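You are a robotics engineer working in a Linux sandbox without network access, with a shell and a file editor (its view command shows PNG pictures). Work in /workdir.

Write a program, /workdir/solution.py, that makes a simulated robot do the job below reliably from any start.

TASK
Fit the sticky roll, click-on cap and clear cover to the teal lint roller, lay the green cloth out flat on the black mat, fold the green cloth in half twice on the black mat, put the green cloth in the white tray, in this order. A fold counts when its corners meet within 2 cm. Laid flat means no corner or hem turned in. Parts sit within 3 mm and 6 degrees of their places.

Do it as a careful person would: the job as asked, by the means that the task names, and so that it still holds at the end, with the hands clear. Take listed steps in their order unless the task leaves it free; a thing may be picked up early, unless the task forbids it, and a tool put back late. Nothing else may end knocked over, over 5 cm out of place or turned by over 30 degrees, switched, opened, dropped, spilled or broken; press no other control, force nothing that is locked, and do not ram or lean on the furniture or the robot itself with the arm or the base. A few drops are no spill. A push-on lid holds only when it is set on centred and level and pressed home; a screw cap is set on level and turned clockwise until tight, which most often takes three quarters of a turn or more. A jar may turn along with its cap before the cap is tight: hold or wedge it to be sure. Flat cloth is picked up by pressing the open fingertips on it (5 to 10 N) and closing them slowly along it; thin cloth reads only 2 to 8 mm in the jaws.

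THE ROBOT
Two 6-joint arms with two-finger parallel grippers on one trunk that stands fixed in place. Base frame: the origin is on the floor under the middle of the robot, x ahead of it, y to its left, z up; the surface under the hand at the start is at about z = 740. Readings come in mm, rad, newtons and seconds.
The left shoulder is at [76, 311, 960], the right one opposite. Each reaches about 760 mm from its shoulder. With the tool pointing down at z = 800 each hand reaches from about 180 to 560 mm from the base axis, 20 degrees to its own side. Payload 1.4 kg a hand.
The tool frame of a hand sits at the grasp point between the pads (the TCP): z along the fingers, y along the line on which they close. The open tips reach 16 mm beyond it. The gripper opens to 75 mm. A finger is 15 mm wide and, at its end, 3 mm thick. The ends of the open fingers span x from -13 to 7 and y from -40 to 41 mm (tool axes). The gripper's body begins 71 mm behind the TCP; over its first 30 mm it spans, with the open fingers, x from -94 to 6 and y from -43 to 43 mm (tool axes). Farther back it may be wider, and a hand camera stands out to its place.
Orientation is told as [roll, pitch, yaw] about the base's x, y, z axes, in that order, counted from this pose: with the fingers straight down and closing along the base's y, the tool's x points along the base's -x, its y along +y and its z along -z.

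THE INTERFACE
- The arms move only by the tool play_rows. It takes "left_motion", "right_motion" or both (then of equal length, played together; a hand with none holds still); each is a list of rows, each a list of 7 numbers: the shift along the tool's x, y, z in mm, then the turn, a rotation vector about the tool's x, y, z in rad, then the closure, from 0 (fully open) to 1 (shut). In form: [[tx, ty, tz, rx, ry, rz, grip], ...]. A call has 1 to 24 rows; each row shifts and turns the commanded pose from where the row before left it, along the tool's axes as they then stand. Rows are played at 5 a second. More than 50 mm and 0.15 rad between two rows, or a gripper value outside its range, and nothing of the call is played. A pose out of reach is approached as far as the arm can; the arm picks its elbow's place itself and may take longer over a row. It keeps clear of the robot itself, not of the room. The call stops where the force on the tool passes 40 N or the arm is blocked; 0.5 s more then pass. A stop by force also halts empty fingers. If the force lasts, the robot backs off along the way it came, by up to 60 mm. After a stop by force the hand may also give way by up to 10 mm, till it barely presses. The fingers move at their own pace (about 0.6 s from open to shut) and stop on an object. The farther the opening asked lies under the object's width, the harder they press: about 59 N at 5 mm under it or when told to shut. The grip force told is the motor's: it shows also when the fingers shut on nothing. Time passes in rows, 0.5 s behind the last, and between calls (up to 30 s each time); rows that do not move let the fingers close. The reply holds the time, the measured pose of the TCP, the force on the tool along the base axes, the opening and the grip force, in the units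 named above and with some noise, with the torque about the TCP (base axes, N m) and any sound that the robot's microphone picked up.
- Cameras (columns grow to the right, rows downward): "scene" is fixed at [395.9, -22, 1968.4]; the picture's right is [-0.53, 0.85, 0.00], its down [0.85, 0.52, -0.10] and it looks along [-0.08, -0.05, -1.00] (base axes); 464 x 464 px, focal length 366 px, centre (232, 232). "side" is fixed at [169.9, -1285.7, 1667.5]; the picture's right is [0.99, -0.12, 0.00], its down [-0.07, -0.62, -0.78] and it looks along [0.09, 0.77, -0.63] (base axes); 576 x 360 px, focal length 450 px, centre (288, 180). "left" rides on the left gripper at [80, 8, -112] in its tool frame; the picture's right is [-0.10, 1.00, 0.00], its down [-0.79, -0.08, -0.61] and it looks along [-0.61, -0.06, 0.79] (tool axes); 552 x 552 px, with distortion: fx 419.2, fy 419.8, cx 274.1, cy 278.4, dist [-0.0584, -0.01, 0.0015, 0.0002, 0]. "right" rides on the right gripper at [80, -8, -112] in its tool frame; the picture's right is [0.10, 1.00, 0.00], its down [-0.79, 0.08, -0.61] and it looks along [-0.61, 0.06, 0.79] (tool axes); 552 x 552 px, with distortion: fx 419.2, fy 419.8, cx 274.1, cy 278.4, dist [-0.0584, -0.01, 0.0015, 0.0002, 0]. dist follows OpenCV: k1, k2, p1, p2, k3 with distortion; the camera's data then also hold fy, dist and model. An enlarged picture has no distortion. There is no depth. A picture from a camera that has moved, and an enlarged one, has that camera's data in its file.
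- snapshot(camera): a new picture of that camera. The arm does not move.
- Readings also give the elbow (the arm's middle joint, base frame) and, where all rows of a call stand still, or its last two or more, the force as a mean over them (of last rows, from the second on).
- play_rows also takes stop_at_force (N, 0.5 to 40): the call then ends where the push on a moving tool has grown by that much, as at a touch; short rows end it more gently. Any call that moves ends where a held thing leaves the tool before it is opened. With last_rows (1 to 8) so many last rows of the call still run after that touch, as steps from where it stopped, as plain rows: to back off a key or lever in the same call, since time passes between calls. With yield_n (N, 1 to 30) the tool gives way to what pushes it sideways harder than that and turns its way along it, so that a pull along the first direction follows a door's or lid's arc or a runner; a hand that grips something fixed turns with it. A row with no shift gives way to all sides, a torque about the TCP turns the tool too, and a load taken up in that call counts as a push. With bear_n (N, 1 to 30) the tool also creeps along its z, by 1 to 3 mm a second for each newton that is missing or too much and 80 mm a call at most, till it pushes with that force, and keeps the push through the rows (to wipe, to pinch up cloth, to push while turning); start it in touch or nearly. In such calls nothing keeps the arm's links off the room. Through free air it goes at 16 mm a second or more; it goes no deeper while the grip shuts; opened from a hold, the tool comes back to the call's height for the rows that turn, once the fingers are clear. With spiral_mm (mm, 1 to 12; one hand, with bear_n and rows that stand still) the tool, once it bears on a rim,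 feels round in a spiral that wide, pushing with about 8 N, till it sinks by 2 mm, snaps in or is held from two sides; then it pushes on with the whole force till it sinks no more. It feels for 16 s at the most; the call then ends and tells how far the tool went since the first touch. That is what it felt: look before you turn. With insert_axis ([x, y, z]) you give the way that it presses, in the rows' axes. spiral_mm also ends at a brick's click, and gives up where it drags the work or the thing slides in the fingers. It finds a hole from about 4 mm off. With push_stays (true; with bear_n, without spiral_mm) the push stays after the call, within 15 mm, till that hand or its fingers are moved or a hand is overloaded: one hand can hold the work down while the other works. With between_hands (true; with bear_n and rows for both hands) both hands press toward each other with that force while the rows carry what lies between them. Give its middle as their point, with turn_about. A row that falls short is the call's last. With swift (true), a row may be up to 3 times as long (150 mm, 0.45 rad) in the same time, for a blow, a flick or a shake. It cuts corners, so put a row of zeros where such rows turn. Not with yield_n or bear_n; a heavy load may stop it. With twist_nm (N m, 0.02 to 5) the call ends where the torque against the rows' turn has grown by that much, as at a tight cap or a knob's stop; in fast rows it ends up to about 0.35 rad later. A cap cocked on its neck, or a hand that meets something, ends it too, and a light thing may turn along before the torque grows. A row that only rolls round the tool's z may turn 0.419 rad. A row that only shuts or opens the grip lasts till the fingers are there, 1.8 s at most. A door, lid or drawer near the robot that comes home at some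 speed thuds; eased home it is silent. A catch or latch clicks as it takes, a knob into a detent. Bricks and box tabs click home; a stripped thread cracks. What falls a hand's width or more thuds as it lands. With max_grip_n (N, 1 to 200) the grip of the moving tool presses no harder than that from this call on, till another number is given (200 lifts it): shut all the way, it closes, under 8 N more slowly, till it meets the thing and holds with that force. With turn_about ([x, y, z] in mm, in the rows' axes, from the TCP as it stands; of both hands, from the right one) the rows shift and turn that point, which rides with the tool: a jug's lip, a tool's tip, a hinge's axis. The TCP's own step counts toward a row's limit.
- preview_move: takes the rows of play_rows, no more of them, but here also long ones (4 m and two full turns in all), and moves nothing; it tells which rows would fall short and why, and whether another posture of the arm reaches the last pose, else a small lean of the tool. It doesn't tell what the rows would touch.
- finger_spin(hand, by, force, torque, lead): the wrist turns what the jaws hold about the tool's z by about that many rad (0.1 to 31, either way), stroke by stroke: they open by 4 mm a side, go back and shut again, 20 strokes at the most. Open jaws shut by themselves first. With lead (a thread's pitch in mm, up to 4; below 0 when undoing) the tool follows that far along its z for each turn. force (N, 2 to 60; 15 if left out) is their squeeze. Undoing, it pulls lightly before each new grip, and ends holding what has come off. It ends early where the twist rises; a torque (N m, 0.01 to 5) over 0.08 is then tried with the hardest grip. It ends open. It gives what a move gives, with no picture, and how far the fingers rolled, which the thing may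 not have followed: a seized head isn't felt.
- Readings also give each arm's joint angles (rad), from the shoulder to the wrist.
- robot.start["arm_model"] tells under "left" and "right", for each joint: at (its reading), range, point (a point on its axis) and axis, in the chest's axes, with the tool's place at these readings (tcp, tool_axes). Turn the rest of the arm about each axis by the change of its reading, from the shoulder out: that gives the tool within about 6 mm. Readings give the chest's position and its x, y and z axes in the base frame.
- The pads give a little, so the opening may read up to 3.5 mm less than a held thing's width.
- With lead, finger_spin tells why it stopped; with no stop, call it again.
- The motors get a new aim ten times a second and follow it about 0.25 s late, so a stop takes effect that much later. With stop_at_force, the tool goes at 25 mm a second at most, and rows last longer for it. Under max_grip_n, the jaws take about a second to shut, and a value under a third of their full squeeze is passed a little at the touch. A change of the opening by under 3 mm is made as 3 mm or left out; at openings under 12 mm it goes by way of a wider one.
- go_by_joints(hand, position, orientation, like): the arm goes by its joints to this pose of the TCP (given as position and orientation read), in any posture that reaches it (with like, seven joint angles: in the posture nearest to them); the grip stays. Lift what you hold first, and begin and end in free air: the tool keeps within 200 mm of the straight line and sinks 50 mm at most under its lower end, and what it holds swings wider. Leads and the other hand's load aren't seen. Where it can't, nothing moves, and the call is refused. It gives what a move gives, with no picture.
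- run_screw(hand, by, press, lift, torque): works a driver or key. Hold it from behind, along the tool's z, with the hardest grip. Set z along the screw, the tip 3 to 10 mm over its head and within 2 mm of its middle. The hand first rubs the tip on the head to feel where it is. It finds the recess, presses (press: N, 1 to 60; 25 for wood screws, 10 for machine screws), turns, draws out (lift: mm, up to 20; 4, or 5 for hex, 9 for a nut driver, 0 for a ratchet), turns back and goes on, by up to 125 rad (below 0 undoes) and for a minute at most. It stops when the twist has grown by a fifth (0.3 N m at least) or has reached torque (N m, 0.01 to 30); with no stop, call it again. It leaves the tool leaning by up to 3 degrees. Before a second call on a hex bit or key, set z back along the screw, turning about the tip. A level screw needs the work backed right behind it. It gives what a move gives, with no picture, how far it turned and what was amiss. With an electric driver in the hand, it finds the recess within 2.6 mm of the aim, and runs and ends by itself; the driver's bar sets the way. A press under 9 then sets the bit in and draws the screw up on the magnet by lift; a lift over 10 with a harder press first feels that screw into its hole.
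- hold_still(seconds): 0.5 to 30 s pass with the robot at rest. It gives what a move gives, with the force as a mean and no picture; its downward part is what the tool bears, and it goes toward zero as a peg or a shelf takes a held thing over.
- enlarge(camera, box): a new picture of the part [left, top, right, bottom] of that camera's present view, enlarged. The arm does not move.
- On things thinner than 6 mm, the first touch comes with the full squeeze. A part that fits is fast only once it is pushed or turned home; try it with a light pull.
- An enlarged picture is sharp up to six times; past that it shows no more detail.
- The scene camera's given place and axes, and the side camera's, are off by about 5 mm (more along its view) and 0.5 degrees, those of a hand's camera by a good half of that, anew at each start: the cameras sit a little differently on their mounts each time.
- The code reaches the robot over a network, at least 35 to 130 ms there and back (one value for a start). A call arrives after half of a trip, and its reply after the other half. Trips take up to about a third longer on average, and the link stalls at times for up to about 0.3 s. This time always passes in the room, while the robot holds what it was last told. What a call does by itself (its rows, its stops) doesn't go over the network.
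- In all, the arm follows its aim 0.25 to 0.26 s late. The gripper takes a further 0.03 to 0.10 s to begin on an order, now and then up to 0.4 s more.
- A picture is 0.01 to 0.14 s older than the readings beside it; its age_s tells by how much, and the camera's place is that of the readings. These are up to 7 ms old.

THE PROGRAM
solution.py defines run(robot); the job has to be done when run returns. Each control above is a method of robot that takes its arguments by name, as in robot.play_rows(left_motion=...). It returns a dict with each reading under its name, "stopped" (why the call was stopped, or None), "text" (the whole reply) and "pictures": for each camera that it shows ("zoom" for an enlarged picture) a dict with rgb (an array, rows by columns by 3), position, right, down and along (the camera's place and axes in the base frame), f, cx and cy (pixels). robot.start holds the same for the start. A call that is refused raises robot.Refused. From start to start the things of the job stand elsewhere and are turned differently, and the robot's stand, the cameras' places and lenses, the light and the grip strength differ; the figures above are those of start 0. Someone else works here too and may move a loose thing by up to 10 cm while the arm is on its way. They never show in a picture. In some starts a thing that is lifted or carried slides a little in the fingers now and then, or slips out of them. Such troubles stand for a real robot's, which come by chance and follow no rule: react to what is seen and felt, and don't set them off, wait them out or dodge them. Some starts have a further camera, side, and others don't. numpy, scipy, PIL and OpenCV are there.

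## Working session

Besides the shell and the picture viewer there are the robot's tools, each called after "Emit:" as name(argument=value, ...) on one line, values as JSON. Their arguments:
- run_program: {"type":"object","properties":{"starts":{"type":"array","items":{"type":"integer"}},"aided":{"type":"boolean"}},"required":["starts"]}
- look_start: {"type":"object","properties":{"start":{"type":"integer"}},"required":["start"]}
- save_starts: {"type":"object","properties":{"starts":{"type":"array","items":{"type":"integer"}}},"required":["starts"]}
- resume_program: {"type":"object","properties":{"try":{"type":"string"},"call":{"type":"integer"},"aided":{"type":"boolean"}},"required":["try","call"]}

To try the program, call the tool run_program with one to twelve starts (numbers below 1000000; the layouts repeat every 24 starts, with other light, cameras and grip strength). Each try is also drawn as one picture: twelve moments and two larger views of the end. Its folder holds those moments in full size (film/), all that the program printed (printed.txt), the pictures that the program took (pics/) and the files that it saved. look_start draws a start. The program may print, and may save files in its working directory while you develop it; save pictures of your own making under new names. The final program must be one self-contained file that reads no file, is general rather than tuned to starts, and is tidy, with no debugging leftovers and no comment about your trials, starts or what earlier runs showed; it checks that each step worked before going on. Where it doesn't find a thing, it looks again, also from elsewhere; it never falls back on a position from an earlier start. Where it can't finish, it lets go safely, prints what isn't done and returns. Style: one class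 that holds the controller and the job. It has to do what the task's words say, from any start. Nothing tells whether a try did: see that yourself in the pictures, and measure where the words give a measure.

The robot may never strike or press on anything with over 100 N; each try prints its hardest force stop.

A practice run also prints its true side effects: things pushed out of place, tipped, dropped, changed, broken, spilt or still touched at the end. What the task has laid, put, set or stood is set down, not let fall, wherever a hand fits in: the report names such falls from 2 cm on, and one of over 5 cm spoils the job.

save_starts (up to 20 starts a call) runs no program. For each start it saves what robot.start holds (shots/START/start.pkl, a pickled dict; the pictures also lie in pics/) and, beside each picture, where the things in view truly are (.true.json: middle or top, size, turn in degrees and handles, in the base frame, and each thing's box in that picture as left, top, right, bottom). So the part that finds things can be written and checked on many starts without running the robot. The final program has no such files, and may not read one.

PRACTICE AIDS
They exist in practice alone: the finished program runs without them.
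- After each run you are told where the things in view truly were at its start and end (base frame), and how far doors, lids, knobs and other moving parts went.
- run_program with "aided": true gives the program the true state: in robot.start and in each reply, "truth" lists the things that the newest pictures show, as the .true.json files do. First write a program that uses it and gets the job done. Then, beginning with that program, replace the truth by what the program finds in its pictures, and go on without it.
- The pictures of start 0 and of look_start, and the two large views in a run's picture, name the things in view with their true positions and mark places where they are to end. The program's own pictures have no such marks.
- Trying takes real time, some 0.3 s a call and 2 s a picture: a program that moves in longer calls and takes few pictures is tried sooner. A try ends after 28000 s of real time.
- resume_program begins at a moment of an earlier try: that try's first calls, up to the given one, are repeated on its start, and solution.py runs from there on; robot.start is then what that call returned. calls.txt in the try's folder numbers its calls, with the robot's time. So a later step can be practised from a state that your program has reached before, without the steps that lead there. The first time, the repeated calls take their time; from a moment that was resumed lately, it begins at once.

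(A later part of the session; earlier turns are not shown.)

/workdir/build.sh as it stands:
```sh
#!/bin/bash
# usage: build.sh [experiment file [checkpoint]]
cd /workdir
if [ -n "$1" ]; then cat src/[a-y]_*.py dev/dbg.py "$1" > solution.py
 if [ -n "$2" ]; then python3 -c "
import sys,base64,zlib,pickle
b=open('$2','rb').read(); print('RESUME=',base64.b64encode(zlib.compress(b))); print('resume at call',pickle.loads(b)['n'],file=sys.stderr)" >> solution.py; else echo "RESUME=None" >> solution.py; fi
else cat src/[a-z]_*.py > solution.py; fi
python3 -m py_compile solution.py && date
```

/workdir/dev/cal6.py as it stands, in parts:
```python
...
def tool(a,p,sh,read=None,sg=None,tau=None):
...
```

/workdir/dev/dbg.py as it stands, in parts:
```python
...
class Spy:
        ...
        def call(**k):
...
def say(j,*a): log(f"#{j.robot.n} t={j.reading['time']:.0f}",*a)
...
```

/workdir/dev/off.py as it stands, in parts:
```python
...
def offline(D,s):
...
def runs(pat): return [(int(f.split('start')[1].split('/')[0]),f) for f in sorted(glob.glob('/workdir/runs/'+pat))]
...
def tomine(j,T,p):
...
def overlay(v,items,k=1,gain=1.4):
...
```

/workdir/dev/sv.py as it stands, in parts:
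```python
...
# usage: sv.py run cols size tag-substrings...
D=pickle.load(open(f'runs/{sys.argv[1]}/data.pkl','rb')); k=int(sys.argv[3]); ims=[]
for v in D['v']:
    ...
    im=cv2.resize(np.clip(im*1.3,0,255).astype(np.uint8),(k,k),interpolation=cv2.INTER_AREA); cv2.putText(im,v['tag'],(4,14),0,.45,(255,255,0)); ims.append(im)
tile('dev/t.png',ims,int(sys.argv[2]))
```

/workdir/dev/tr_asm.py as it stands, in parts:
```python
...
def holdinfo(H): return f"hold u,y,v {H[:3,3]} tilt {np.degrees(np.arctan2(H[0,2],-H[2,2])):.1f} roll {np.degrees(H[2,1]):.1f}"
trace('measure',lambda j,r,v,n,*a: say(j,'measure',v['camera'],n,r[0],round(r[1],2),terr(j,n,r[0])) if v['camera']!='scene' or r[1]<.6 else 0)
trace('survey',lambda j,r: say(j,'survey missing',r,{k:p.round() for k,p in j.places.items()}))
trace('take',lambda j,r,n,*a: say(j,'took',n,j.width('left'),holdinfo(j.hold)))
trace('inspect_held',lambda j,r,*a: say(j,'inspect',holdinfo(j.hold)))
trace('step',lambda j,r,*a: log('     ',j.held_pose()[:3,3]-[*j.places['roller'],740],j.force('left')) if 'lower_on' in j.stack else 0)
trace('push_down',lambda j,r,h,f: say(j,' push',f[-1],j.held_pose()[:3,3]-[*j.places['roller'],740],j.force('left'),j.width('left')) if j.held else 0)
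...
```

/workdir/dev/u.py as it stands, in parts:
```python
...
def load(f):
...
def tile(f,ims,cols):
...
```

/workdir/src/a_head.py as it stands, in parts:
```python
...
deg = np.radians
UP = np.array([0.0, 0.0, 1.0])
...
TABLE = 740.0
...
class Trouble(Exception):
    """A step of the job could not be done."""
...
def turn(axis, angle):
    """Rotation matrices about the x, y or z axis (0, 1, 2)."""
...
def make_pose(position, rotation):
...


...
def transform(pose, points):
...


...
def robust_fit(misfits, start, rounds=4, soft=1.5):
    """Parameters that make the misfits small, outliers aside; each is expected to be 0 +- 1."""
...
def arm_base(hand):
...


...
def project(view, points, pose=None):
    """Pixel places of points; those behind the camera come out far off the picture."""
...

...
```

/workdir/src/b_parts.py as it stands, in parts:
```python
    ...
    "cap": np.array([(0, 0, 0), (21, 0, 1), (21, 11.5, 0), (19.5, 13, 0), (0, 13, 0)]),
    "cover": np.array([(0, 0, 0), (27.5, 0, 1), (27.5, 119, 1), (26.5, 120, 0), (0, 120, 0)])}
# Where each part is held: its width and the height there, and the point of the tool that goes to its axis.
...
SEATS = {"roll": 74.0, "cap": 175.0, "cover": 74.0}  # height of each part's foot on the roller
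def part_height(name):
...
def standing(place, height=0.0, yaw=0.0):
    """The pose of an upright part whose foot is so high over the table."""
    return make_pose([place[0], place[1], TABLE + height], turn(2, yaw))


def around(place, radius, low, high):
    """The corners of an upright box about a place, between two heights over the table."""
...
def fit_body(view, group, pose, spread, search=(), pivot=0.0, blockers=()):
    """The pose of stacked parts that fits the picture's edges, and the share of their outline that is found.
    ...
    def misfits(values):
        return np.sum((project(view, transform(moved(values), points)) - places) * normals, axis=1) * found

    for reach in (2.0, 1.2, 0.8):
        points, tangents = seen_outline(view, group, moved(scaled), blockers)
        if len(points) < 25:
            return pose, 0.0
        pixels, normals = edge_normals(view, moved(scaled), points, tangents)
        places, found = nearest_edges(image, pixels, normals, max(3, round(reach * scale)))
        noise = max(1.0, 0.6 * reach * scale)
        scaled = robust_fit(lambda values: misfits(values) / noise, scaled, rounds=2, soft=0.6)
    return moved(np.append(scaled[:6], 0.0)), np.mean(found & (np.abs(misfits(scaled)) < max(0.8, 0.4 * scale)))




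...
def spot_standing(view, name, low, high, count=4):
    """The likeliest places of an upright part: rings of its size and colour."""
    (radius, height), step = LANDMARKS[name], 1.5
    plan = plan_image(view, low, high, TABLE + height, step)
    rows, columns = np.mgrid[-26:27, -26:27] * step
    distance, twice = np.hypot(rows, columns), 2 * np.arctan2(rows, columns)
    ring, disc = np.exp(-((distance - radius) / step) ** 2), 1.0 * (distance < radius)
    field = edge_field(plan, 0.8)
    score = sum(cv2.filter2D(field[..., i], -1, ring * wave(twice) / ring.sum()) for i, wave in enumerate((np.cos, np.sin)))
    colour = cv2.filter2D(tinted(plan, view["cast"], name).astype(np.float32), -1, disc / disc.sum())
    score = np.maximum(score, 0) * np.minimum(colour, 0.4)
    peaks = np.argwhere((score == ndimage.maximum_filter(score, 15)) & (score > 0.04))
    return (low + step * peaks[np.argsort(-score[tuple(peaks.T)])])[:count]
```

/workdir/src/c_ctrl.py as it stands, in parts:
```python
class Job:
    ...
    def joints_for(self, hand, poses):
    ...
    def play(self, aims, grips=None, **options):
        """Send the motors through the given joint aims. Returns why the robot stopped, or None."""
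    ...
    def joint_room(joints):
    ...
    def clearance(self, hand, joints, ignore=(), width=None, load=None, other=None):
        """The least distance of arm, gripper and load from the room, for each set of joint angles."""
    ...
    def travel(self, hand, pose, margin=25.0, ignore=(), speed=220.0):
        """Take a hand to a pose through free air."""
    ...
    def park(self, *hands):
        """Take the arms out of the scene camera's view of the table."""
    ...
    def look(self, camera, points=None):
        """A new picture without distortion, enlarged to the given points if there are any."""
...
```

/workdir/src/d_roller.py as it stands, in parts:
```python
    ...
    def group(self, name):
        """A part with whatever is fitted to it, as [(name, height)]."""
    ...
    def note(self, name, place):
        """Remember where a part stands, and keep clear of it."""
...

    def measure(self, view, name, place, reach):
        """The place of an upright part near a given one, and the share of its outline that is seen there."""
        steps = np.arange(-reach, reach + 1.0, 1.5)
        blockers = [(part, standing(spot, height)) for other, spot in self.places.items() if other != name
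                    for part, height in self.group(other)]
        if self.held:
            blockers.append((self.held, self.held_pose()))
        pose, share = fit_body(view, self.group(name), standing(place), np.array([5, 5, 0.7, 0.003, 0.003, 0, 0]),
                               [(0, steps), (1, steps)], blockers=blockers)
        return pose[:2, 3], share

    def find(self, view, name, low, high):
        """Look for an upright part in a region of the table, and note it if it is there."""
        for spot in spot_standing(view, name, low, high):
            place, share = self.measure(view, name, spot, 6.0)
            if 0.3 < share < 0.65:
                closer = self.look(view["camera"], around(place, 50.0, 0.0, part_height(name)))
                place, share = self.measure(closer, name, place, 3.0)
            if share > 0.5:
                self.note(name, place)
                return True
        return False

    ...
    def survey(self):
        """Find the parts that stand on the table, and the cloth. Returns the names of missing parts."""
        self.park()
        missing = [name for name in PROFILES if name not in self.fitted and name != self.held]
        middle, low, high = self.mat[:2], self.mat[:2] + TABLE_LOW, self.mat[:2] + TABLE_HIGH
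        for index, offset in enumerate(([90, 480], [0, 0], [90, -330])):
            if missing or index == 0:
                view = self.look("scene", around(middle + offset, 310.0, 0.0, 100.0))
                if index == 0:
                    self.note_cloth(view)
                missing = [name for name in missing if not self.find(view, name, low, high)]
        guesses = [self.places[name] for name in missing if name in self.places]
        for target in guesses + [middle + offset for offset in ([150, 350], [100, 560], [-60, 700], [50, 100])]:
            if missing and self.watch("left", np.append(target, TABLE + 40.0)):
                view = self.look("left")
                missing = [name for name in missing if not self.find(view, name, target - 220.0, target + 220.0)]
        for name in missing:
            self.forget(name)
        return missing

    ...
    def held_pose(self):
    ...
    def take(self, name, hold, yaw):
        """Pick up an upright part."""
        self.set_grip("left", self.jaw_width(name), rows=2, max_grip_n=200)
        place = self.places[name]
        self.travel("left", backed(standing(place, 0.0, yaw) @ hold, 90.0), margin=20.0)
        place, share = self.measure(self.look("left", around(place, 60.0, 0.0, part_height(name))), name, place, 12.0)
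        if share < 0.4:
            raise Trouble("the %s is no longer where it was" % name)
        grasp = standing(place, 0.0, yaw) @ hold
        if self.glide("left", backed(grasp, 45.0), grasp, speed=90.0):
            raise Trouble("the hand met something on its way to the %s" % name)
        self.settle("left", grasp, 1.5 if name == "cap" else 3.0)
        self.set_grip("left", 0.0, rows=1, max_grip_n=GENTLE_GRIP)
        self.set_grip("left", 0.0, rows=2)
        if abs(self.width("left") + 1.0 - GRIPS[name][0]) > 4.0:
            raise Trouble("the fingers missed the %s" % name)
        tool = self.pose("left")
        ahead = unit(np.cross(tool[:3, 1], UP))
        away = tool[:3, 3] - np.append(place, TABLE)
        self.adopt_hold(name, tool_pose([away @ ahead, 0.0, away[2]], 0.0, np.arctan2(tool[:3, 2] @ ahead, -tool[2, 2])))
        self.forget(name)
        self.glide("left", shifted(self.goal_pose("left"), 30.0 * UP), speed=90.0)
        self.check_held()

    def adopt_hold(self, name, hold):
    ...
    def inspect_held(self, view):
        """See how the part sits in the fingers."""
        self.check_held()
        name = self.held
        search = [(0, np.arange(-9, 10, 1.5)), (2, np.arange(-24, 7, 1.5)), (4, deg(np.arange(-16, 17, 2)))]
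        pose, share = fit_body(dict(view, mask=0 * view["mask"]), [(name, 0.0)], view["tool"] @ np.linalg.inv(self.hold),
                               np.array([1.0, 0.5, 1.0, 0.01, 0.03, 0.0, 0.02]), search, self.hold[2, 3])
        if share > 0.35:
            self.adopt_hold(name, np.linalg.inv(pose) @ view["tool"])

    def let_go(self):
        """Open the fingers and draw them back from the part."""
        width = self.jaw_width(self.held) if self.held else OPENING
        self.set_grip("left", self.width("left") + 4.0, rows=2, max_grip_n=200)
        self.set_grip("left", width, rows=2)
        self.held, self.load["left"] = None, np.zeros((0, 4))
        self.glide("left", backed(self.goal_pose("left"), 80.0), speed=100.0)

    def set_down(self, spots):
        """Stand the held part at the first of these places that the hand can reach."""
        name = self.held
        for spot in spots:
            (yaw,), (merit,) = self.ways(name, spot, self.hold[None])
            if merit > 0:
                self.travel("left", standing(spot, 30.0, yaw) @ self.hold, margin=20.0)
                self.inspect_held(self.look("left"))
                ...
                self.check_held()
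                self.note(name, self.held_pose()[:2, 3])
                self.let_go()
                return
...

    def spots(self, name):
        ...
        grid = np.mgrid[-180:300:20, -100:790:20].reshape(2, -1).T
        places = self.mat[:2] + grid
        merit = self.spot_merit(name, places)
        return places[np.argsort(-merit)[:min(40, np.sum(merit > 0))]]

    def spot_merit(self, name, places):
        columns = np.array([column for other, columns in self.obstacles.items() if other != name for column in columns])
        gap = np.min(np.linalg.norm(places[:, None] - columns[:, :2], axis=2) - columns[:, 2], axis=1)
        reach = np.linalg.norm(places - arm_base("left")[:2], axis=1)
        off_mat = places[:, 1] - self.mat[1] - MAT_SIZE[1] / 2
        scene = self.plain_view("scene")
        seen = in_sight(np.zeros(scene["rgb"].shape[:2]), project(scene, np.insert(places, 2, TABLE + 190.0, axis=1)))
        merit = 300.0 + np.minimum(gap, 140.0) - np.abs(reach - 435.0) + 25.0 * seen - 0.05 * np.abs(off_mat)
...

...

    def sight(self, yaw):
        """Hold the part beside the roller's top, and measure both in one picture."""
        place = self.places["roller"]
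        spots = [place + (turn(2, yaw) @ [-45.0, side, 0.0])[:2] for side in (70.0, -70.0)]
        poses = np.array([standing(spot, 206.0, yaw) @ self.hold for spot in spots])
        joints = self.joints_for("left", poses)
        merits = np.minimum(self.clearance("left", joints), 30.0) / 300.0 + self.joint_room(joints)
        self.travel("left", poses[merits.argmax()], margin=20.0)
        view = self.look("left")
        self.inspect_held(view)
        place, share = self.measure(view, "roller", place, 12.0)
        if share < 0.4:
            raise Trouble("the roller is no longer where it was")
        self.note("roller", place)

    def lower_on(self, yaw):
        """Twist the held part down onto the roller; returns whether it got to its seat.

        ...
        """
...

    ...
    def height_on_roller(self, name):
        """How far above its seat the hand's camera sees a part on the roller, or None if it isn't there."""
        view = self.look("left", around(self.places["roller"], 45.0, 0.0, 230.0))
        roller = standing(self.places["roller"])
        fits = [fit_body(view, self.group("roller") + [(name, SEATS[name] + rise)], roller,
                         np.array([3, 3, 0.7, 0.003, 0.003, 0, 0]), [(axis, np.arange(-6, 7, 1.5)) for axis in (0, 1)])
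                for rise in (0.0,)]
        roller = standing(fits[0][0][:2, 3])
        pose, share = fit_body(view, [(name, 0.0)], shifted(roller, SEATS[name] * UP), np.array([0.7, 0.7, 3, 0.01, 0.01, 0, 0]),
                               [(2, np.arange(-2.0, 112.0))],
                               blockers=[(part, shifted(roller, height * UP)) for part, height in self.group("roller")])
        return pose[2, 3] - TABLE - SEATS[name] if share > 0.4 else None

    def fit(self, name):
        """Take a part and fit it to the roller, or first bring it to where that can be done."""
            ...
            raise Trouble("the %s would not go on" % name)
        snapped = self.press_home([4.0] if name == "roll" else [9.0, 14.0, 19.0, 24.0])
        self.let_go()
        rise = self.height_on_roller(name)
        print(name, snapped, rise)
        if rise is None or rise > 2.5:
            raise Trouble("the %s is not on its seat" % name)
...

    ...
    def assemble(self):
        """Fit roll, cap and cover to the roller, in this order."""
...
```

```bash
cd /workdir; cut -c1-220 runs/018_start0/log.txt
```

```text
#7 t=9 measure scene cover [485.  189.7] 0.56 [-1.   0.2]
#7 t=9 survey missing [] {'roller': array([496.,  85.]), 'roll': array([653., 106.]), 'cap': array([660., 210.]), 'cover': array([485., 190.])}
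checkpoint cal at call 58
#60 t=112 survey missing [] {'roller': array([484.,  79.]), 'roll': array([642.,  99.]), 'cap': array([648., 203.]), 'cover': array([475., 184.])}
#63 t=120 measure left roller [483.4  78.9] 0.79 [-0.7  0.3]
#69 t=129 took roller 33.4 hold u,y,v [ -1.2   0.  148.2] tilt 25.1 roll 0.0
#71 t=137 inspect hold u,y,v [ -3.    0.2 148.6] tilt 25.3 roll -0.1
#75 t=144 set down
#77 t=146 measure scene cover [476.  183.2] 0.58 [ 1.4 -0.5]
#78 t=146 survey missing [] {'roll': array([641.,  99.]), 'cap': array([648., 203.]), 'cover': array([475., 184.]), 'roller': array([448., 496.])}
#81 t=155 measure left roll [641.8  98.3] 0.9 [1.6 0.5]
#85 t=163 took roll 46.0 hold u,y,v [-1.8  0.  67.2] tilt 35.0 roll 0.0
#87 t=171 inspect hold u,y,v [-9.   0.4 69.5] tilt 41.5 roll -0.1
#87 t=171 measure left roller [448.1 494.9] 0.88 [-0.   1.1]
      [ -1.2  -1.6 200.6] [-1.   1.7  0.4]
      [ -0.5  -0.  197.3] [1.  1.  0.8]
      [ -1.    0.1 195.1] [1.8 1.6 0.2]
      [ -0.5   0.4 191.6] [0.9 1.1 0.4]
      [  0.2  -0.3 187.9] [1.5 1.5 0.2]
      [ -0.3  -0.3 186.1] [1.2 1.3 0.5]
      [ -0.9   1.5 184. ] [-0.1  0.2  0.5]
      [  0.6   0.5 181.1] [ 0.   0.1 -0.6]
      [  0.3  -0.1 177.4] [ 1.4  2.5 -0.1]
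      [ -0.8  -1.  171.6] [-0.2  0.8 -0.6]
      [ -0.5  -0.7 167.2] [0.4 0.  1.5]
      [ -0.8  -0.5 162.9] [-0.8  0.  -0.1]
      [ -0.8  -0.5 157.4] [-0.5  0.5  0.6]
      [  4.1   3.5 149.3] [0.6 0.1 3.3]
      [  2.5   2.1 128.7] [1.1 0.9 0.9]
      [ -1.1  -0.2 105.5] [1.1 1.6 0.9]
      [-0.7  0.1 86.4] [-0.2  0.7  0.2]
      [ 0.5  1.4 71.4] [-2.1 -0.4  0.5]
#106 t=189 lower_on True
#108 t=191  push 4.0 [-0.2  1.7 70.6] [-0.9 -0.5  4.8] 47.1
#109 t=192  push 0.0 [ 0.9  1.7 70.9] [-3.1 -0.4  3.2] 47.1
#113 t=197 height roll -0.3180349571756551 {'name': 'sticky roll', 'centre': [447.0, 492.0, 864.0], 'size': [48.0, 48.0, 100.0], 'yaw': -69.0, 'tilt': 0, 'foot_top_z': [814.0, 914.0]} [446.0, 491.0, 832.0]
checkpoint roll at call 113
#115 t=200 measure scene cover [475.9 183.1] 0.6 [ 1.3 -0.6]
#116 t=200 survey missing [] {'cap': array([648., 203.]), 'cover': array([475., 184.]), 'roller': array([445., 493.])}
#119 t=208 measure left cap [648.4 202.9] 1.0 [-0.3  0.1]
#123 t=216 took cap 41.0 hold u,y,v [-4.9  0.  17.7] tilt 30.1 roll 0.0
#125 t=224 inspect hold u,y,v [-5.   0.  17.4] tilt 31.2 roll -0.0
#125 t=224 measure left roller [444.7 492.3] 0.74 [0.6 1.5]
      [  0.5   0.6 203.7] [-0.2  0.8  0.3]
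      [ -1.   -0.3 198.2] [1.7 0.7 0.7]
      [ -0.3  -0.3 195.5] [0.5 0.7 0. ]
      [ -0.1   1.2 194.2] [0.6 0.5 1.1]
      [ -0.1  -0.2 189.1] [1.1 1.1 0.7]
      [ -0.3  -0.8 187. ] [ 0.3 -0.2 -0.7]
      [ -0.    0.1 184.9] [-0.3  0.4  0.7]
      [  2.9   1.9 183.2] [0.3 0.  2.7]
      [  2.5   1.9 182.9] [2.5 2.2 1.8]
      [  3.6   2.6 182.3] [2.6 1.7 4. ]
#137 t=237 lower_on False
#139 t=239 inspect hold u,y,v [-5.5  0.  16.9] tilt 35.5 roll 0.3
#139 t=239 measure left roller [444.9 493. ] 0.7 [0.8 2.1]
      [ -0.3   1.3 204. ] [ 0.  -0.6  0.5]
      [  0.4   0.6 202.7] [-0.3  0.7  0.7]
      [  0.3  -0.5 196.9] [2.1 1.5 0. ]
      [ -0.4  -0.7 193.1] [1.9 0.6 0.2]
      [  0.4  -0.3 191.4] [0.3 0.7 0.2]
      [ -1.2   0.5 187.2] [-0.2  0.2  0.1]
      [  0.    0.4 183.2] [0.3 0.5 1.8]
      [  3.3   2.3 183.6] [0.2 0.6 1. ]
      [  3.6   2.3 182.9] [1.3 1.  2.1]
      [  3.4   2.  183. ] [0.9 1.5 2.9]
#151 t=251 lower_on False
#153 t=253 inspect hold u,y,v [-5.8  0.  16.8] tilt 37.1 roll 0.5
#153 t=253 measure left roller [444.2 489.4] 0.67 [ 0.1 -1.5]
      [  1.7   1.9 203.8] [0.3 0.4 1.2]
      [ -0.7   0.9 200.5] [1.7 1.4 1.6]
      [ -0.4  -1.7 197.5] [1.5 2.5 0.5]
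      [ -0.1   0.3 194.9] [-1.7  0.3 -0.5]
      [  0.3  -0.7 192.4] [0.2 0.2 1.3]
      [ -0.2  -0.4 188.3] [1.1 1.3 0.4]
      [ -0.3  -0.6 183. ] [0.6 0.3 1.2]
      [  0.4   1.  181.7] [-0.1 -0.2  0.7]
      [ -0.9   1.6 175.6] [-0.3 -0.1  2.4]
      [  2.3   2.1 176.1] [0.  1.3 3.9]
#164 t=264 lower_on True
#166 t=266  push 9.0 [  0.9   3.1 173.5] [-1.5  0.1 10.1] 40.7
  #167 play_rows t=267.0: heard: snap
#167 t=267  push 14.0 [  3.5   5.1 171.9] [-2.3 -1.5 17.4] 40.7
#168 t=268  push 0.0 [  6.1   5.3 175.5] [-2.9 -1.5 -1. ] 40.7
#172 t=273 height cap -0.7933975189331477 {'name': 'click-on cap', 'centre': [447.0, 491.0, 921.0], 'size': [42.0, 42.0, 13.0], 'yaw': 127.0, 'tilt': 0, 'foot_top_z': [915.0, 928.0]} [447.0, 491.0, 832.0]
checkpoint cap at call 172
#174 t=276 measure scene cover [476.  183.2] 0.58 [ 1.4 -0.5]
#175 t=276 survey missing [] {'cover': array([475., 184.]), 'roller': array([445., 492.])}
#178 t=283 measure left cover [473.9 183.8] 0.91 [-0.7  0.2]
#183 t=291 took cover 54.0 hold u,y,v [-0.1  0.  86.9] tilt 24.6 roll 0.0
#185 t=293 inspect hold u,y,v [-1.4  0.1 88.4] tilt 23.0 roll -0.5
#185 t=293 measure left roller [445.4 491.5] 0.65 [0.3 0.7]
      [ -0.6   0.3 201. ] [0.7 0.7 0.3]
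      [ -1.    1.4 198. ] [2.3 1.7 1.1]
      [ -0.6  -0.3 195.8] [1.5 0.4 0.5]
      [  0.1  -1.2 191.9] [2.1 0.5 0. ]
      [ -0.1  -0.2 189.9] [2.6 2.1 1.3]
      [ -0.2   0.5 184.6] [1.  0.  0.2]
      [  0.5  -0.3 182.5] [2.8 2.5 2.6]
      [  0.7  -0.3 179. ] [2.  2.  1.1]
      [  0.8   0.5 175.5] [2.  1.3 0.7]
      [  1.2   0.8 172.2] [-0.9 -0.4 -0.4]
      [  0.8   0.2 169.6] [0.8 1.4 0.8]
      [  1.2   0.1 165.9] [ 1.7  1.8 -0.3]
      [  0.6   0.3 163. ] [1.  1.7 0.3]
      [  0.6   0.4 145. ] [2.8 2.  0.6]
      [  0.9   0.8 126.2] [ 2.9  1.3 -0.8]
      [  0.2   0.7 111.7] [2.  0.4 1.3]
      [-0.3  0.8 90.4] [ 0.4 -0.4  1.2]
      [-0.4  0.6 72.4] [1.  1.1 4.6]
#204 t=311 lower_on True
#206 t=313  push 9.0 [-1.7  2.  70.7] [-2.2 -1.1 10.1] 54.3
#207 t=314  push 14.0 [-2.   1.7 69.6] [-2.  -1.3 16.5] 54.3
#208 t=315  push 19.0 [-2.6 -0.3 68.2] [-3.5 -1.  21.8] 54.3
#209 t=316  push 24.0 [-6.9 -0.7 62.4] [-1.4 -1.  25. ] 54.3
#210 t=317  push 0.0 [-1.   1.4 72. ] [-2.1 -0.6  4.6] 54.3
#214 t=322 height cover -0.977813248919233 {'name': 'clear cover', 'centre': [446.0, 490.0, 874.0], 'size': [55.0, 55.0, 120.0], 'yaw': -27.0, 'tilt': 0, 'foot_top_z': [814.0, 934.0]} [447.0, 491.0, 832.0]
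checkpoint cover at call 214
```

```bash
cd /workdir && grep -v "^      \[" runs/018_start1/log.txt | cut -c1-130 | grep -v "survey\|scene\|checkp"; cat > dev/ov.py <<'E'
from off import *
# usage: ov.py run size cols call...   overlays of fits on the kept views
D=pickle.load(open(f'runs/{sys.argv[1]}/data.pkl','rb')); k=int(sys.argv[2]); ims=[]
for i,v in enumerate(D['v']):
    if v['tag'].split()[0] in sys.argv[4:] or any(a in v['tag'] for a in sys.argv[4:] if not a.isdigit()):
        im=v['rgb'] if v['camera']=='scene' else v['rgb'][::-1,::-1]
        im=cv2.resize(np.clip(im*1.3,0,255).astype(np.uint8),(k,k),interpolation=cv2.INTER_AREA); cv2.putText(im,v['tag'],(4,14),0,.45,(255,255,0)); ims.append(im)
tile('dev/t.png',ims,int(sys.argv[3]))
E
cat > dev/x.py <<'E'
from off import *
ims=[]
for s,f in runs('018_start0/data.pkl'):
    D=pickle.load(open(f,'rb')); j=offline(D,s)
    for v in D['v']:
        if not v['tag'].endswith('sight'): continue
        n=v['held']; j.fitted=v['fitted']; j.held=n; j.hold=v['hold']; j.reading=dict(j.reading,left_gripper_width=v['width']); j.inspect_held(v)
        P=v['tool']@np.linalg.inv(j.hold); j.held_pose=lambda:P; j.places={}
        p,sh=j.measure(v,'roller',v['places']['roller'],12)
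        im=overlay(dict(v,mask=0*v['mask']),[([(n,0)],P),(j.group('roller'),standing(p),[(n,P)])],k=2); ims.append(im[250:1104,150:1000])
tile('dev/t.png',[cv2.resize(i,(620,620),interpolation=cv2.INTER_AREA) for i in ims],3)
E
python3 dev/x.py
```

```text
#62 t=118 measure left roller [519.3 253.4] 0.84 [ 2.5 -1.9]
#66 t=126 took roller 33.6 hold u,y,v [ -3.1   0.  145.8] tilt 24.8 roll 0.0
#68 t=134 inspect hold u,y,v [ -2.3   0.3 146.4] tilt 25.2 roll -0.8
#72 t=141 set down
#77 t=150 measure left roll [555.5 384.4] 0.78 [ 1.6 -0.9]
#82 t=159 took roll 46.2 hold u,y,v [-1.   0.  69.3] tilt 24.7 roll 0.0
#84 t=161 inspect hold u,y,v [-2.2  0.2 70.6] tilt 25.1 roll 0.0
#84 t=161 measure left roller [392.4 583.2] 0.83 [1.4 2.8]
#103 t=178 lower_on True
#105 t=180  push 4.0 [-0.3  0.4 72. ] [-0.1  0.1  5.2] 46.8
#106 t=181  push 0.0 [ 0.4 -0.1 72.9] [-2.2 -1.2  1.2] 46.8
#110 t=186 height roll -0.16405339010270836 {'name': 'sticky roll', 'centre': [392.0, 582.0, 864.0], 'size': [48.0, 48.0, 100.0], 
#115 t=198 measure left cap [592.8 292.9] 0.97 [0.9 0.6]
#122 t=209 took cap 40.9 hold u,y,v [-7.   0.  16.4] tilt 24.5 roll 0.0
#124 t=211 inspect hold u,y,v [-9.1  0.2 19.1] tilt 23.3 roll -0.0
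#124 t=211 measure left roller [392.9 583.2] 0.7 [0.9 2.8]
#135 t=222 lower_on True
#137 t=224  push 9.0 [  1.4   1.4 175.6] [-1.6 -0.9  8.6] 40.3
  #138 play_rows t=224.4: heard: snap
#138 t=224  push 14.0 [ -0.2   1.1 173.7] [-1.4 -0.5 13.9] 40.3
#139 t=226  push 0.0 [  1.8  -0.  175.5] [-1.3 -1.3  0.9] 40.3
#143 t=230 height cap -0.7799322993572559 {'name': 'click-on cap', 'centre': [392.0, 581.0, 921.0], 'size': [42.0, 42.0, 13.0], 'y
#148 t=240 measure left cover [766.  244.2] 0.78 [ 3.2 -0. ]
#152 t=247 took cover 53.8 hold u,y,v [-0.7  0.  85.5] tilt 59.9 roll 0.0
#154 t=253 inspect hold u,y,v [ 2.9  0.5 87.1] tilt 59.5 roll -0.5
#158 t=260 set down
#163 t=272 measure left cover [434.   83.6] 0.87 [-0.8  0.2]
#168 t=279 took cover 54.0 hold u,y,v [-2.3  0.  86.1] tilt 24.5 roll 0.0
#170 t=282 inspect hold u,y,v [-5.6  0.1 88. ] tilt 23.0 roll -0.4
#170 t=282 measure left roller [392.9 582.6] 0.78 [0.9 2.1]
#189 t=300 lower_on True
#191 t=302  push 9.0 [-1.3  0.6 70.7] [-1.5 -0.3 11.8] 54.6
#192 t=303  push 14.0 [-2.1  0.8 69.9] [-0.3 -0.3 17.8] 54.6
#193 t=304  push 19.0 [-2.6  0.6 68.7] [-2.3  1.  21.9] 54.6
#194 t=305  push 24.0 [-6.2 -1.6 63.1] [-1.5 -0.5 26. ] 54.6
#195 t=306  push 0.0 [-0.5  0.6 72.4] [-2.2  0.3  3.4] 54.6
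#199 t=310 height cover -0.4281902513650948 {'name': 'clear cover', 'centre': [391.0, 578.0, 874.0], 'size': [55.0, 55.0, 120.0], 
```

View /workdir/dev/t.png

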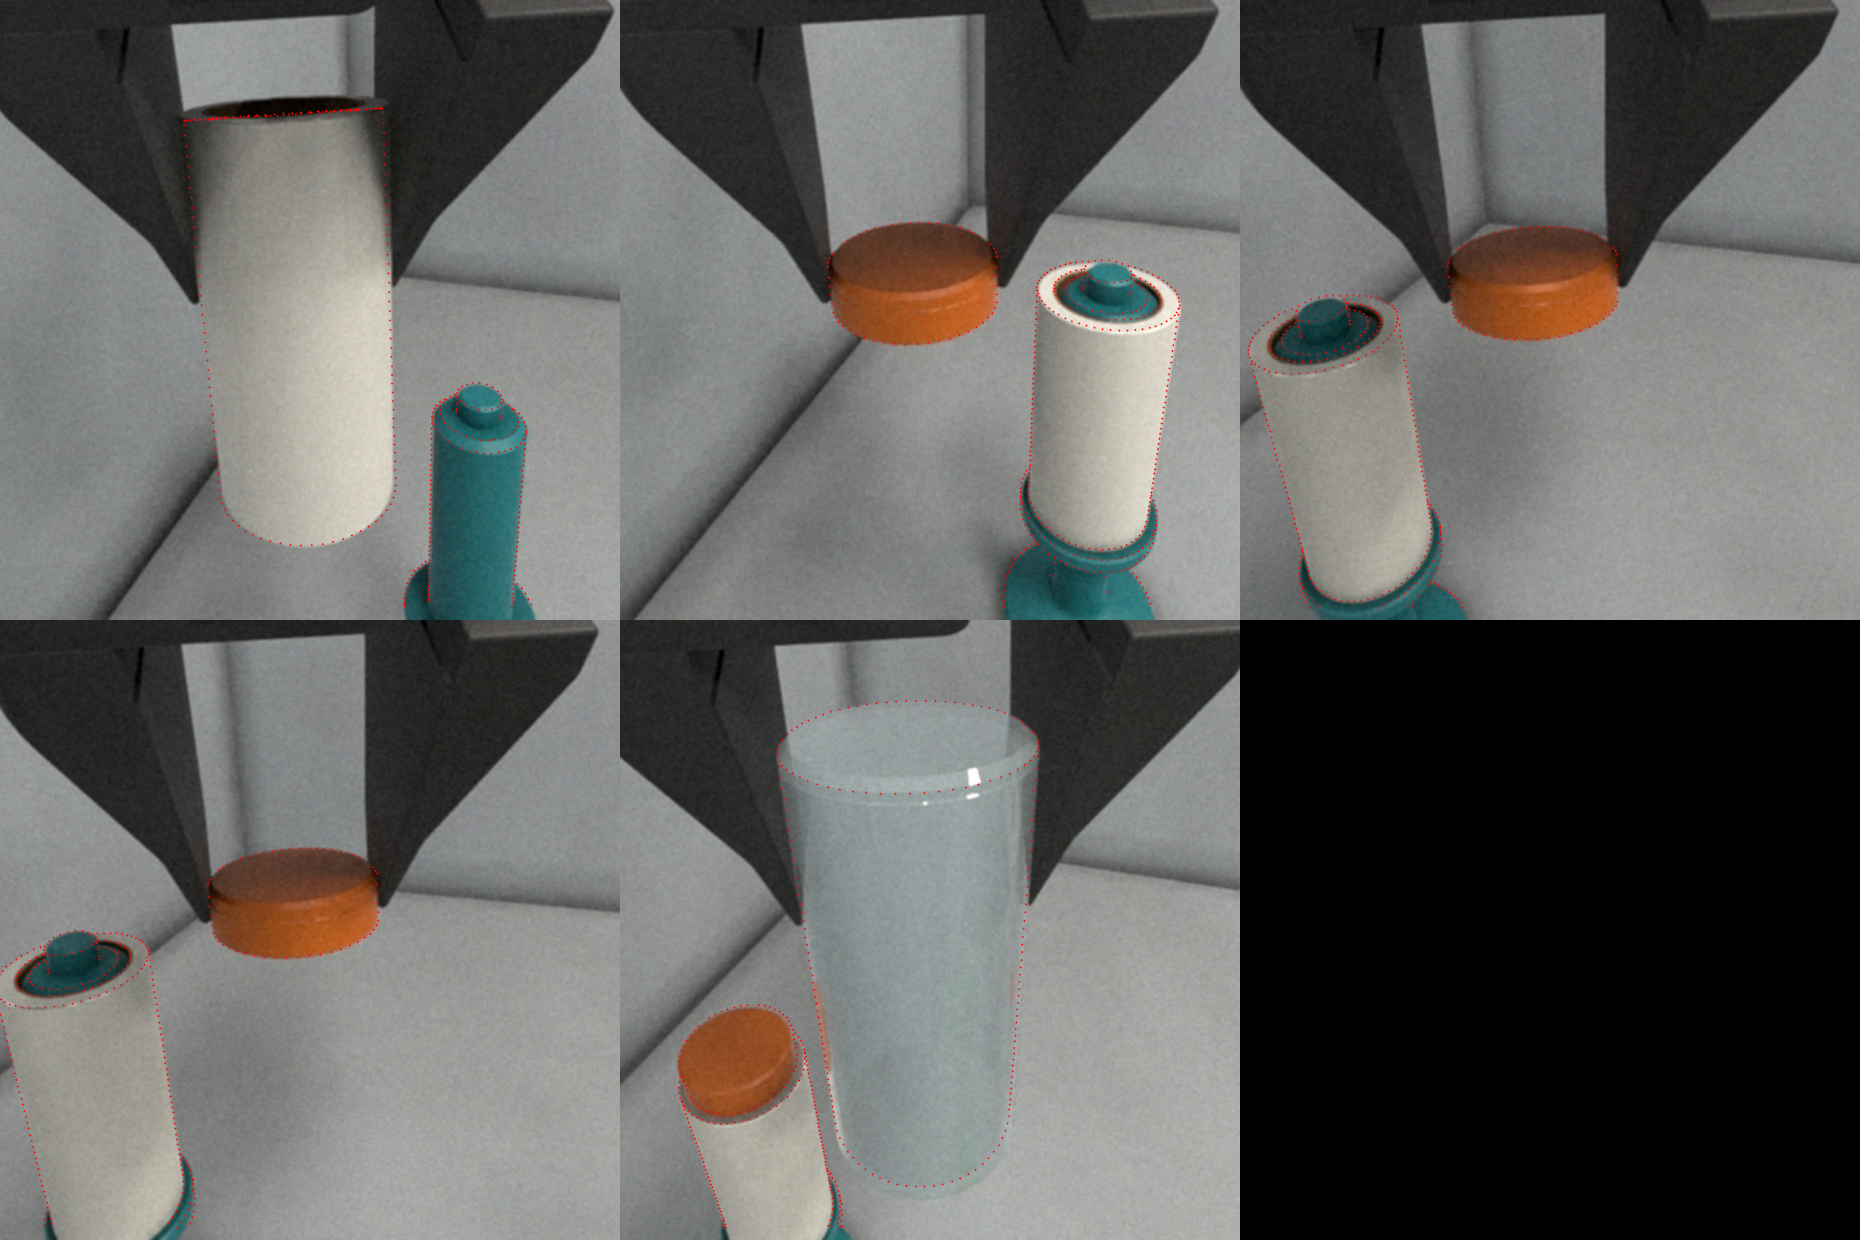

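```bash
cd /workdir && cat > dev/x.py <<'E'
from off import *
ims=[]
for s,f in runs('018_start*/data.pkl'):
    D=pickle.load(open(f,'rb')); j=offline(D,s)
    for v in D['v']:
        if v['tag'].endswith('sight') and v['held']=='cover':
            P=v['tool']@np.linalg.inv(v['hold'])
            for z in (112,8):
                c=project(v,transform(P,[[0,0,z]]))[0].astype(int); w=100 if z>50 else 70
                crop=cv2.getRectSubPix(v['rgb'],(2*w,2*w),tuple(c.astype(float)))[::-1,::-1].astype(float)
                m=np.median(crop); ims.append(cv2.resize(np.clip((crop-m)*4+128,0,255).astype(np.uint8),(460,460),interpolation=cv2.INTER_CUBIC))
        if v['tag'].endswith('height_on_roller') and len(v['fitted'])==2: ims.append(cv2.resize(np.clip(v['rgb'][::-1,::-1]*1.3,0,255).astype(np.uint8),(460,460)))
tile('dev/t.png',ims,3)
E
python3 dev/x.py
```

```text
(no output)
```

View /workdir/dev/t.png

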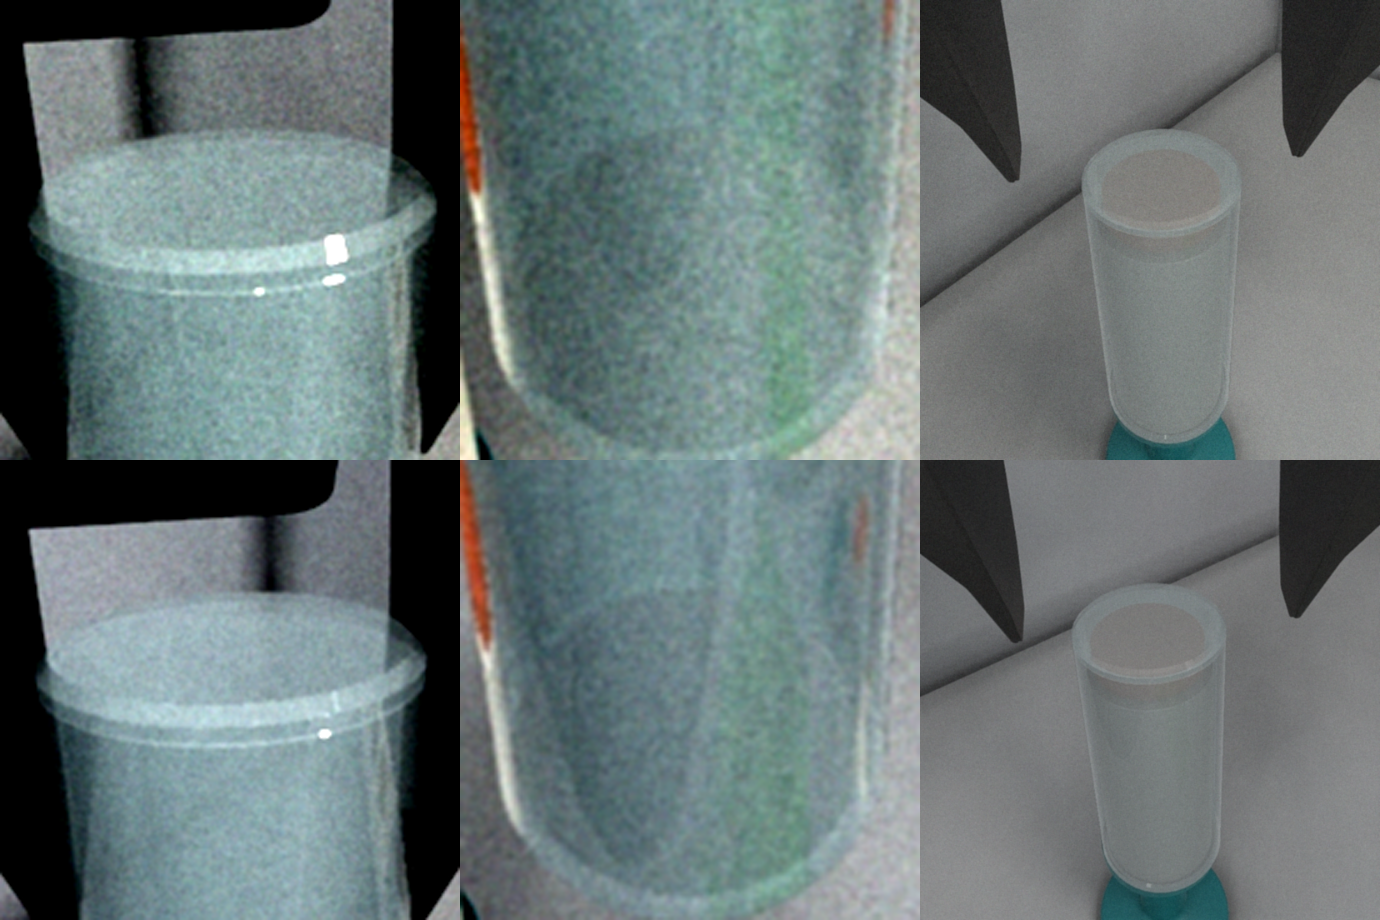

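```bash
cd /workdir && python3 - <<'E'
s=open('src/b_parts.py').read()
s=s.replace('''(27.5, 0, 1), (27.5, 119, 1), (26.5, 120, 0), (0, 120, 0)])}''','''(27.5, 0, 1), (27.5, 5.5, 1), (27.5, 118.4, 1), (25.9, 120, 1), (0, 120, 0)])}''')
s=s.replace('''        noise = max(1.0, 0.6 * reach * scale)
        scaled = robust_fit(lambda values: misfits(values) / noise, scaled, rounds=2, soft=0.6)''','''        noise, weight = max(1.0, 0.6 * reach * scale), np.sqrt(min(1.0, 60 / len(points)))
        scaled = robust_fit(lambda values: weight * misfits(values) / noise, scaled, rounds=2, soft=0.6 * weight)''')
open('src/b_parts.py','w').write(s)
s=open('src/d_roller.py').read()
a=s.index('        name = self.held\n        search'); b=s.index('    def let_go')
s=s[:a]+'''        name, guess = self.held, view["tool"] @ np.linalg.inv(self.hold)
        spread = np.array([1.2, 0.5, 1.2, 0.008, 0.03 if name == "cap" else 0.012, 0.0, 0.012 * (name in ("roll", "cover"))])
        slides = [(0, np.arange(-9, 10, 1.5)), (2, np.arange(-24, 7, 1.5)), (4, deg(np.arange(-16, 17, 2)))]
        (pose, share), (slid, slid_share) = (fit_body(dict(view, mask=0 * view["mask"]), [(name, 0.0)], guess, spread, search,
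                                                      self.hold[2, 3]) for search in ((), slides))
        if max(share, slid_share) > 0.35:
            self.adopt_hold(name, np.linalg.inv(slid if slid_share > share + 0.12 else pose) @ view["tool"])
        return share, slid_share

'''+s[b:]
open('src/d_roller.py','w').write(s)
E
cat > dev/x.py <<'E'
from off import *
ims=[]
for s,f in runs('018_start*/data.pkl'):
    D=pickle.load(open(f,'rb')); j=offline(D,s)
    for v in D['v']:
        if not v['held'] or v['camera']!='left': continue
        n=v['held']; j.fitted=v['fitted']; j.held=n; j.hold=v['hold']; j.reading=dict(j.reading,left_gripper_width=v['width']); t=time.time(); r=j.inspect_held(v)
        d=v['hold']@np.linalg.inv(j.hold); print(s,v['tag'],n,np.array(r),d[:3,3],np.degrees(d[:2,2]),round(time.time()-t,1))
        P=v['tool']@np.linalg.inv(j.hold)
        if n!='cap': im=overlay(dict(v,mask=0*v['mask']),[([(n,0)],P)],k=2); ims.append(im[250:1104,330:830])
tile('dev/t.png',[cv2.resize(i,(350,600),interpolation=cv2.INTER_AREA) for i in ims],4)
E
python3 dev/x.py
```

```text
0 71 set_down roller [0.79 0.78] [-0.19  0.06  0.08] [ 0.17 -0.06] 0.5
0 87 fit/sight roll [0.84 0.55] [-0.19 -0.21 -0.54] [0.2  0.11] 0.5
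0 125 fit/sight cap [0.97 0.98] [ 0.62 -0.08 -0.3 ] [ 0.21 -0.  ] 0.1
0 139 fit/sight cap [0.95 0.97] [ 0.41 -0.11 -0.46] [3.37 0.22] 0.1
0 153 fit/sight cap [0.98 0.98] [ 0.54 -0.12 -0.33] [1.04 0.17] 0.1
0 185 fit/sight cover [0.79 0.77] [-0.14  0.34 -0.56] [-0.27 -0.27] 0.3
1 68 set_down roller [0.73 0.74] [-1.64  1.59 -0.53] [ 0.29 -0.72] 0.3
1 84 fit/sight roll [0.74 0.71] [ 0.58 -0.19 -1.05] [0.14 0.15] 0.4
1 124 fit/sight cap [0.95 0.95] [ 0.46 -0.1  -1.15] [ 0.48 -0.01] 0.1
1 154 fit/set_down cover [0.75 0.88] [-4.32  0.34 -1.58] [-0.3  -0.46] 0.2
1 170 fit/sight cover [0.69 0.63] [ 1.6   0.12 -0.81] [-0.3  -0.13] 0.3
```

```bash
cd /workdir && cat > dev/x.py <<'E'
from off import *
G=np.arange(-12,12.1,1.5)
for s,f in runs('018_start*/data.pkl'):
    D=pickle.load(open(f,'rb')); j=offline(D,s)
    for v in D['v']:
        if not v['tag'].endswith('sight'): continue
        j.fitted=v['fitted']; P=v['tool']@np.linalg.inv(v['hold']); p=v['places']['roller']; tr=tomine(j,v['truth'],v['truth']['teal lint roller']['centre']); out=f"{s} {v['tag']} {v['held']}"
        g=j.group('roller')
        for grp,bl in ((g,[]),(g[:1],[(n,standing(p,h)) for n,h in g[1:]])):
          for sp in ([5,5,.7,.003,.003,0,0],[5,5,3,.005,.005,0,0]):
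            Q,sh=fit_body(v,grp,standing(p),np.array(sp),[(0,G),(1,G)],pivot=175,blockers=bl+[(v['held'],P)]); out+=f" | {transform(Q,[[0,0,175]])[0]-[*tr[:2],915]} {sh:.2f}"
        print(out)
E
python3 dev/x.py
```

```text
0 87 fit/sight roll | [-0.26  0.71 -0.43] 0.88 | [ 1.    0.73 -1.48] 0.87 | [-0.26  0.71 -0.43] 0.88 | [ 1.    0.73 -1.48] 0.87
0 125 fit/sight cap | [-0.34  1.07 -0.51] 0.69 | [ 0.32  1.03 -0.96] 0.74 | [ 1.18  0.83 -1.  ] 0.57 | [ 2.81  0.66 -2.53] 0.80
0 139 fit/sight cap | [ 0.57  1.67 -0.38] 0.66 | [ 0.72  1.79 -0.64] 0.69 | [-0.22  1.2  -0.42] 0.56 | [ 0.96  2.45 -1.42] 0.58
0 153 fit/sight cap | [-0.11 -1.84 -0.12] 0.67 | [-0.02 -1.78 -0.17] 0.67 | [ 1.77  0.01 -0.88] 0.60 | [ 3.29  1.26 -2.21] 0.84
0 185 fit/sight cover | [-0.07  0.79 -0.25] 0.65 | [ 0.33  1.7  -1.58] 0.69 | [0.22 1.1  0.  ] 0.00 | [0.22 1.1  0.  ] 0.00
1 84 fit/sight roll | [ 1.07  2.52 -0.46] 0.81 | [ 1.54  3.41 -1.58] 0.83 | [ 1.07  2.52 -0.46] 0.81 | [ 1.54  3.41 -1.58] 0.83
1 124 fit/sight cap | [ 0.56  2.33 -0.28] 0.67 | [ 0.67  2.66 -0.61] 0.72 | [ 0.83  3.41 -0.54] 0.61 | [ 1.25  4.28 -1.59] 0.68
1 170 fit/sight cover | [ 0.47  1.99 -0.55] 0.77 | [ 0.86  2.85 -1.67] 0.77 | [ 0.64  2.82 -0.17] 0.79 | [ 1.33  3.61 -1.67] 0.91
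```

```bash
cd /workdir && python3 - <<'E'
s=open('src/b_parts.py').read()
s=s.replace('''    """The pose of an upright part whose foot is so high over the table."""
    return make_pose([place[0], place[1], TABLE + height], turn(2, yaw))''','''    """The pose of an upright part whose foot is so high over a place."""
    return make_pose(place + height * UP, turn(2, yaw))


def on_table(points):
    return np.insert(np.asarray(points, float)[..., :2], 2, TABLE, axis=-1)''')
s=s.replace("return (low + step * peaks[np.argsort(-score[tuple(peaks.T)])])[:count]","return on_table(low + step * peaks[np.argsort(-score[tuple(peaks.T)])])[:count]")
open('src/b_parts.py','w').write(s)
s=open('src/d_roller.py').read()
a=s.index('    def measure('); b=s.index('    def find(')
s=s[:a]+'''    def measure(self, view, name, place, reach, bare=False):
        """The place of an upright part near a given one, and the share of its outline that is seen there.

        Of a `bare` roller only its own edges count, as the parts on it have some play.
        """
        group = self.group(name)[:1 if bare else None]
        blockers = [(part, standing(spot, height)) for other, spot in dict(self.places, **{name: place}).items()
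                    for part, height in self.group(other) if (part, height) not in group]
        if self.held:
            blockers.append((self.held, self.held_pose()))
        spread = np.array([5, 5, 0.7 if view["camera"] == "scene" else 2.5, 0.004, 0.004, 0, 0])
        steps, top = np.arange(-reach, reach + 1.0, 1.5), 0.9 * part_height(name)
        pose, share = fit_body(view, group, standing(on_table(place)), spread, [(0, steps), (1, steps)], top, blockers)
        return pose[:3, 3] + top * (pose[:3, 2] - UP), share

'''+s[b:]
s=s.replace("guesses = [self.places[name] for","guesses = [self.places[name][:2] for")
s=s.replace("away = tool[:3, 3] - np.append(place, TABLE)","away = tool[:3, 3] - place")
s=s.replace("self.note(name, self.held_pose()[:2, 3])","self.note(name, on_table(self.held_pose()[:3, 3]))")
s=s.replace("        places = self.mat[:2] + grid\n","        places = on_table(self.mat[:2] + grid)\n")
s=s.replace("np.linalg.norm(places[:, None] - columns[:, :2], axis=2)","np.linalg.norm(places[:, None, :2] - columns[:, :2], axis=2)")
s=s.replace('np.linalg.norm(places - arm_base("left")[:2], axis=1)','np.linalg.norm((places - arm_base("left"))[:, :2], axis=1)')
s=s.replace("np.insert(places, 2, TABLE + 190.0, axis=1)","places + 190.0 * UP")
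a=s.index('    def sight('); b=s.index('    def lower_on(')
s=s[:a]+'''    def sight(self, yaw):
        """Hold the part where the roller's top shows beside or under it, and measure both in one picture."""
        place, small = self.places["roller"], self.held == "cap"
        offsets = [[-10.0, 0.0, 235.0]] if small else [[-45.0, side, 206.0] for side in (70.0, -70.0)]
        poses = np.array([standing(place + turn(2, yaw) @ offset, 0.0, yaw) @ self.hold for offset in offsets])
        joints = self.joints_for("left", poses)
        merits = np.minimum(self.clearance("left", joints), 30.0) / 300.0 + self.joint_room(joints)
        self.travel("left", poses[merits.argmax()], margin=20.0)
        view = self.look("left", np.vstack([around(place, 30.0, 50.0, 190.0),
                                            around(self.held_pose()[:3, 3], 30.0, 200.0, 240.0 + part_height(self.held))]))
        self.inspect_held(view)
        place, share = self.measure(view, "roller", place, 12.0, bare=small)
        if share < 0.4:
            raise Trouble("the roller is no longer where it was")
        self.note("roller", place)

'''+s[b:]
a=s.index('        view = self.look("left", around(self.places["roller"], 45.0'); b=s.index('    def fit(self')
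s=s[:a]+'''        view = self.look("left", around(self.places["roller"], 45.0, 0.0, 230.0))
        under = self.group("roller")
        self.fitted.append(name)
        place = self.measure(view, "roller", self.places["roller"], 6.0)[0]
        self.fitted.pop()
        pose, share = fit_body(view, [(name, 0.0)], standing(place, SEATS[name]), np.array([0.7, 0.7, 3, 0.01, 0.01, 0, 0]),
                               [(2, np.arange(-2.0, 112.0))], blockers=[(part, standing(place, height)) for part, height in under])
        return pose[2, 3] - place[2] - SEATS[name] if share > 0.4 else None

'''+s[b:]
s=s.replace('[4.0] if name == "roll" else [9.0, 14.0, 19.0, 24.0])','[9.0, 14.0, 19.0, 24.0] if name == "cap" else [5.0])')
s=s.replace("        print(name, snapped, rise)\n","")
open('src/d_roller.py','w').write(s)
s=open('dev/tr_asm.py').read()
s=s.replace("-[*j.places['roller'],740]","-j.places['roller']").replace("say(j,'measure',v['camera'],n,r[0]","say(j,'measure',v['camera'],n,r[0]").replace("lambda j,r,v,n,*a: say(j,'measure'","lambda j,r,v,n,*a,**k: say(j,'measure'").replace("say(j,'inspect',holdinfo","say(j,'inspect',np.array(r)*100,holdinfo")
open('dev/tr_asm.py','w').write(s)
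E
cat dev/tr_asm.py > dev/exp_a.py; cat >> dev/exp_a.py <<'E'
@guarded
def run(j): j.assemble(); j.park()
E
./build.sh dev/exp_a.py
```

```text
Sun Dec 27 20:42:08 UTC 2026
```

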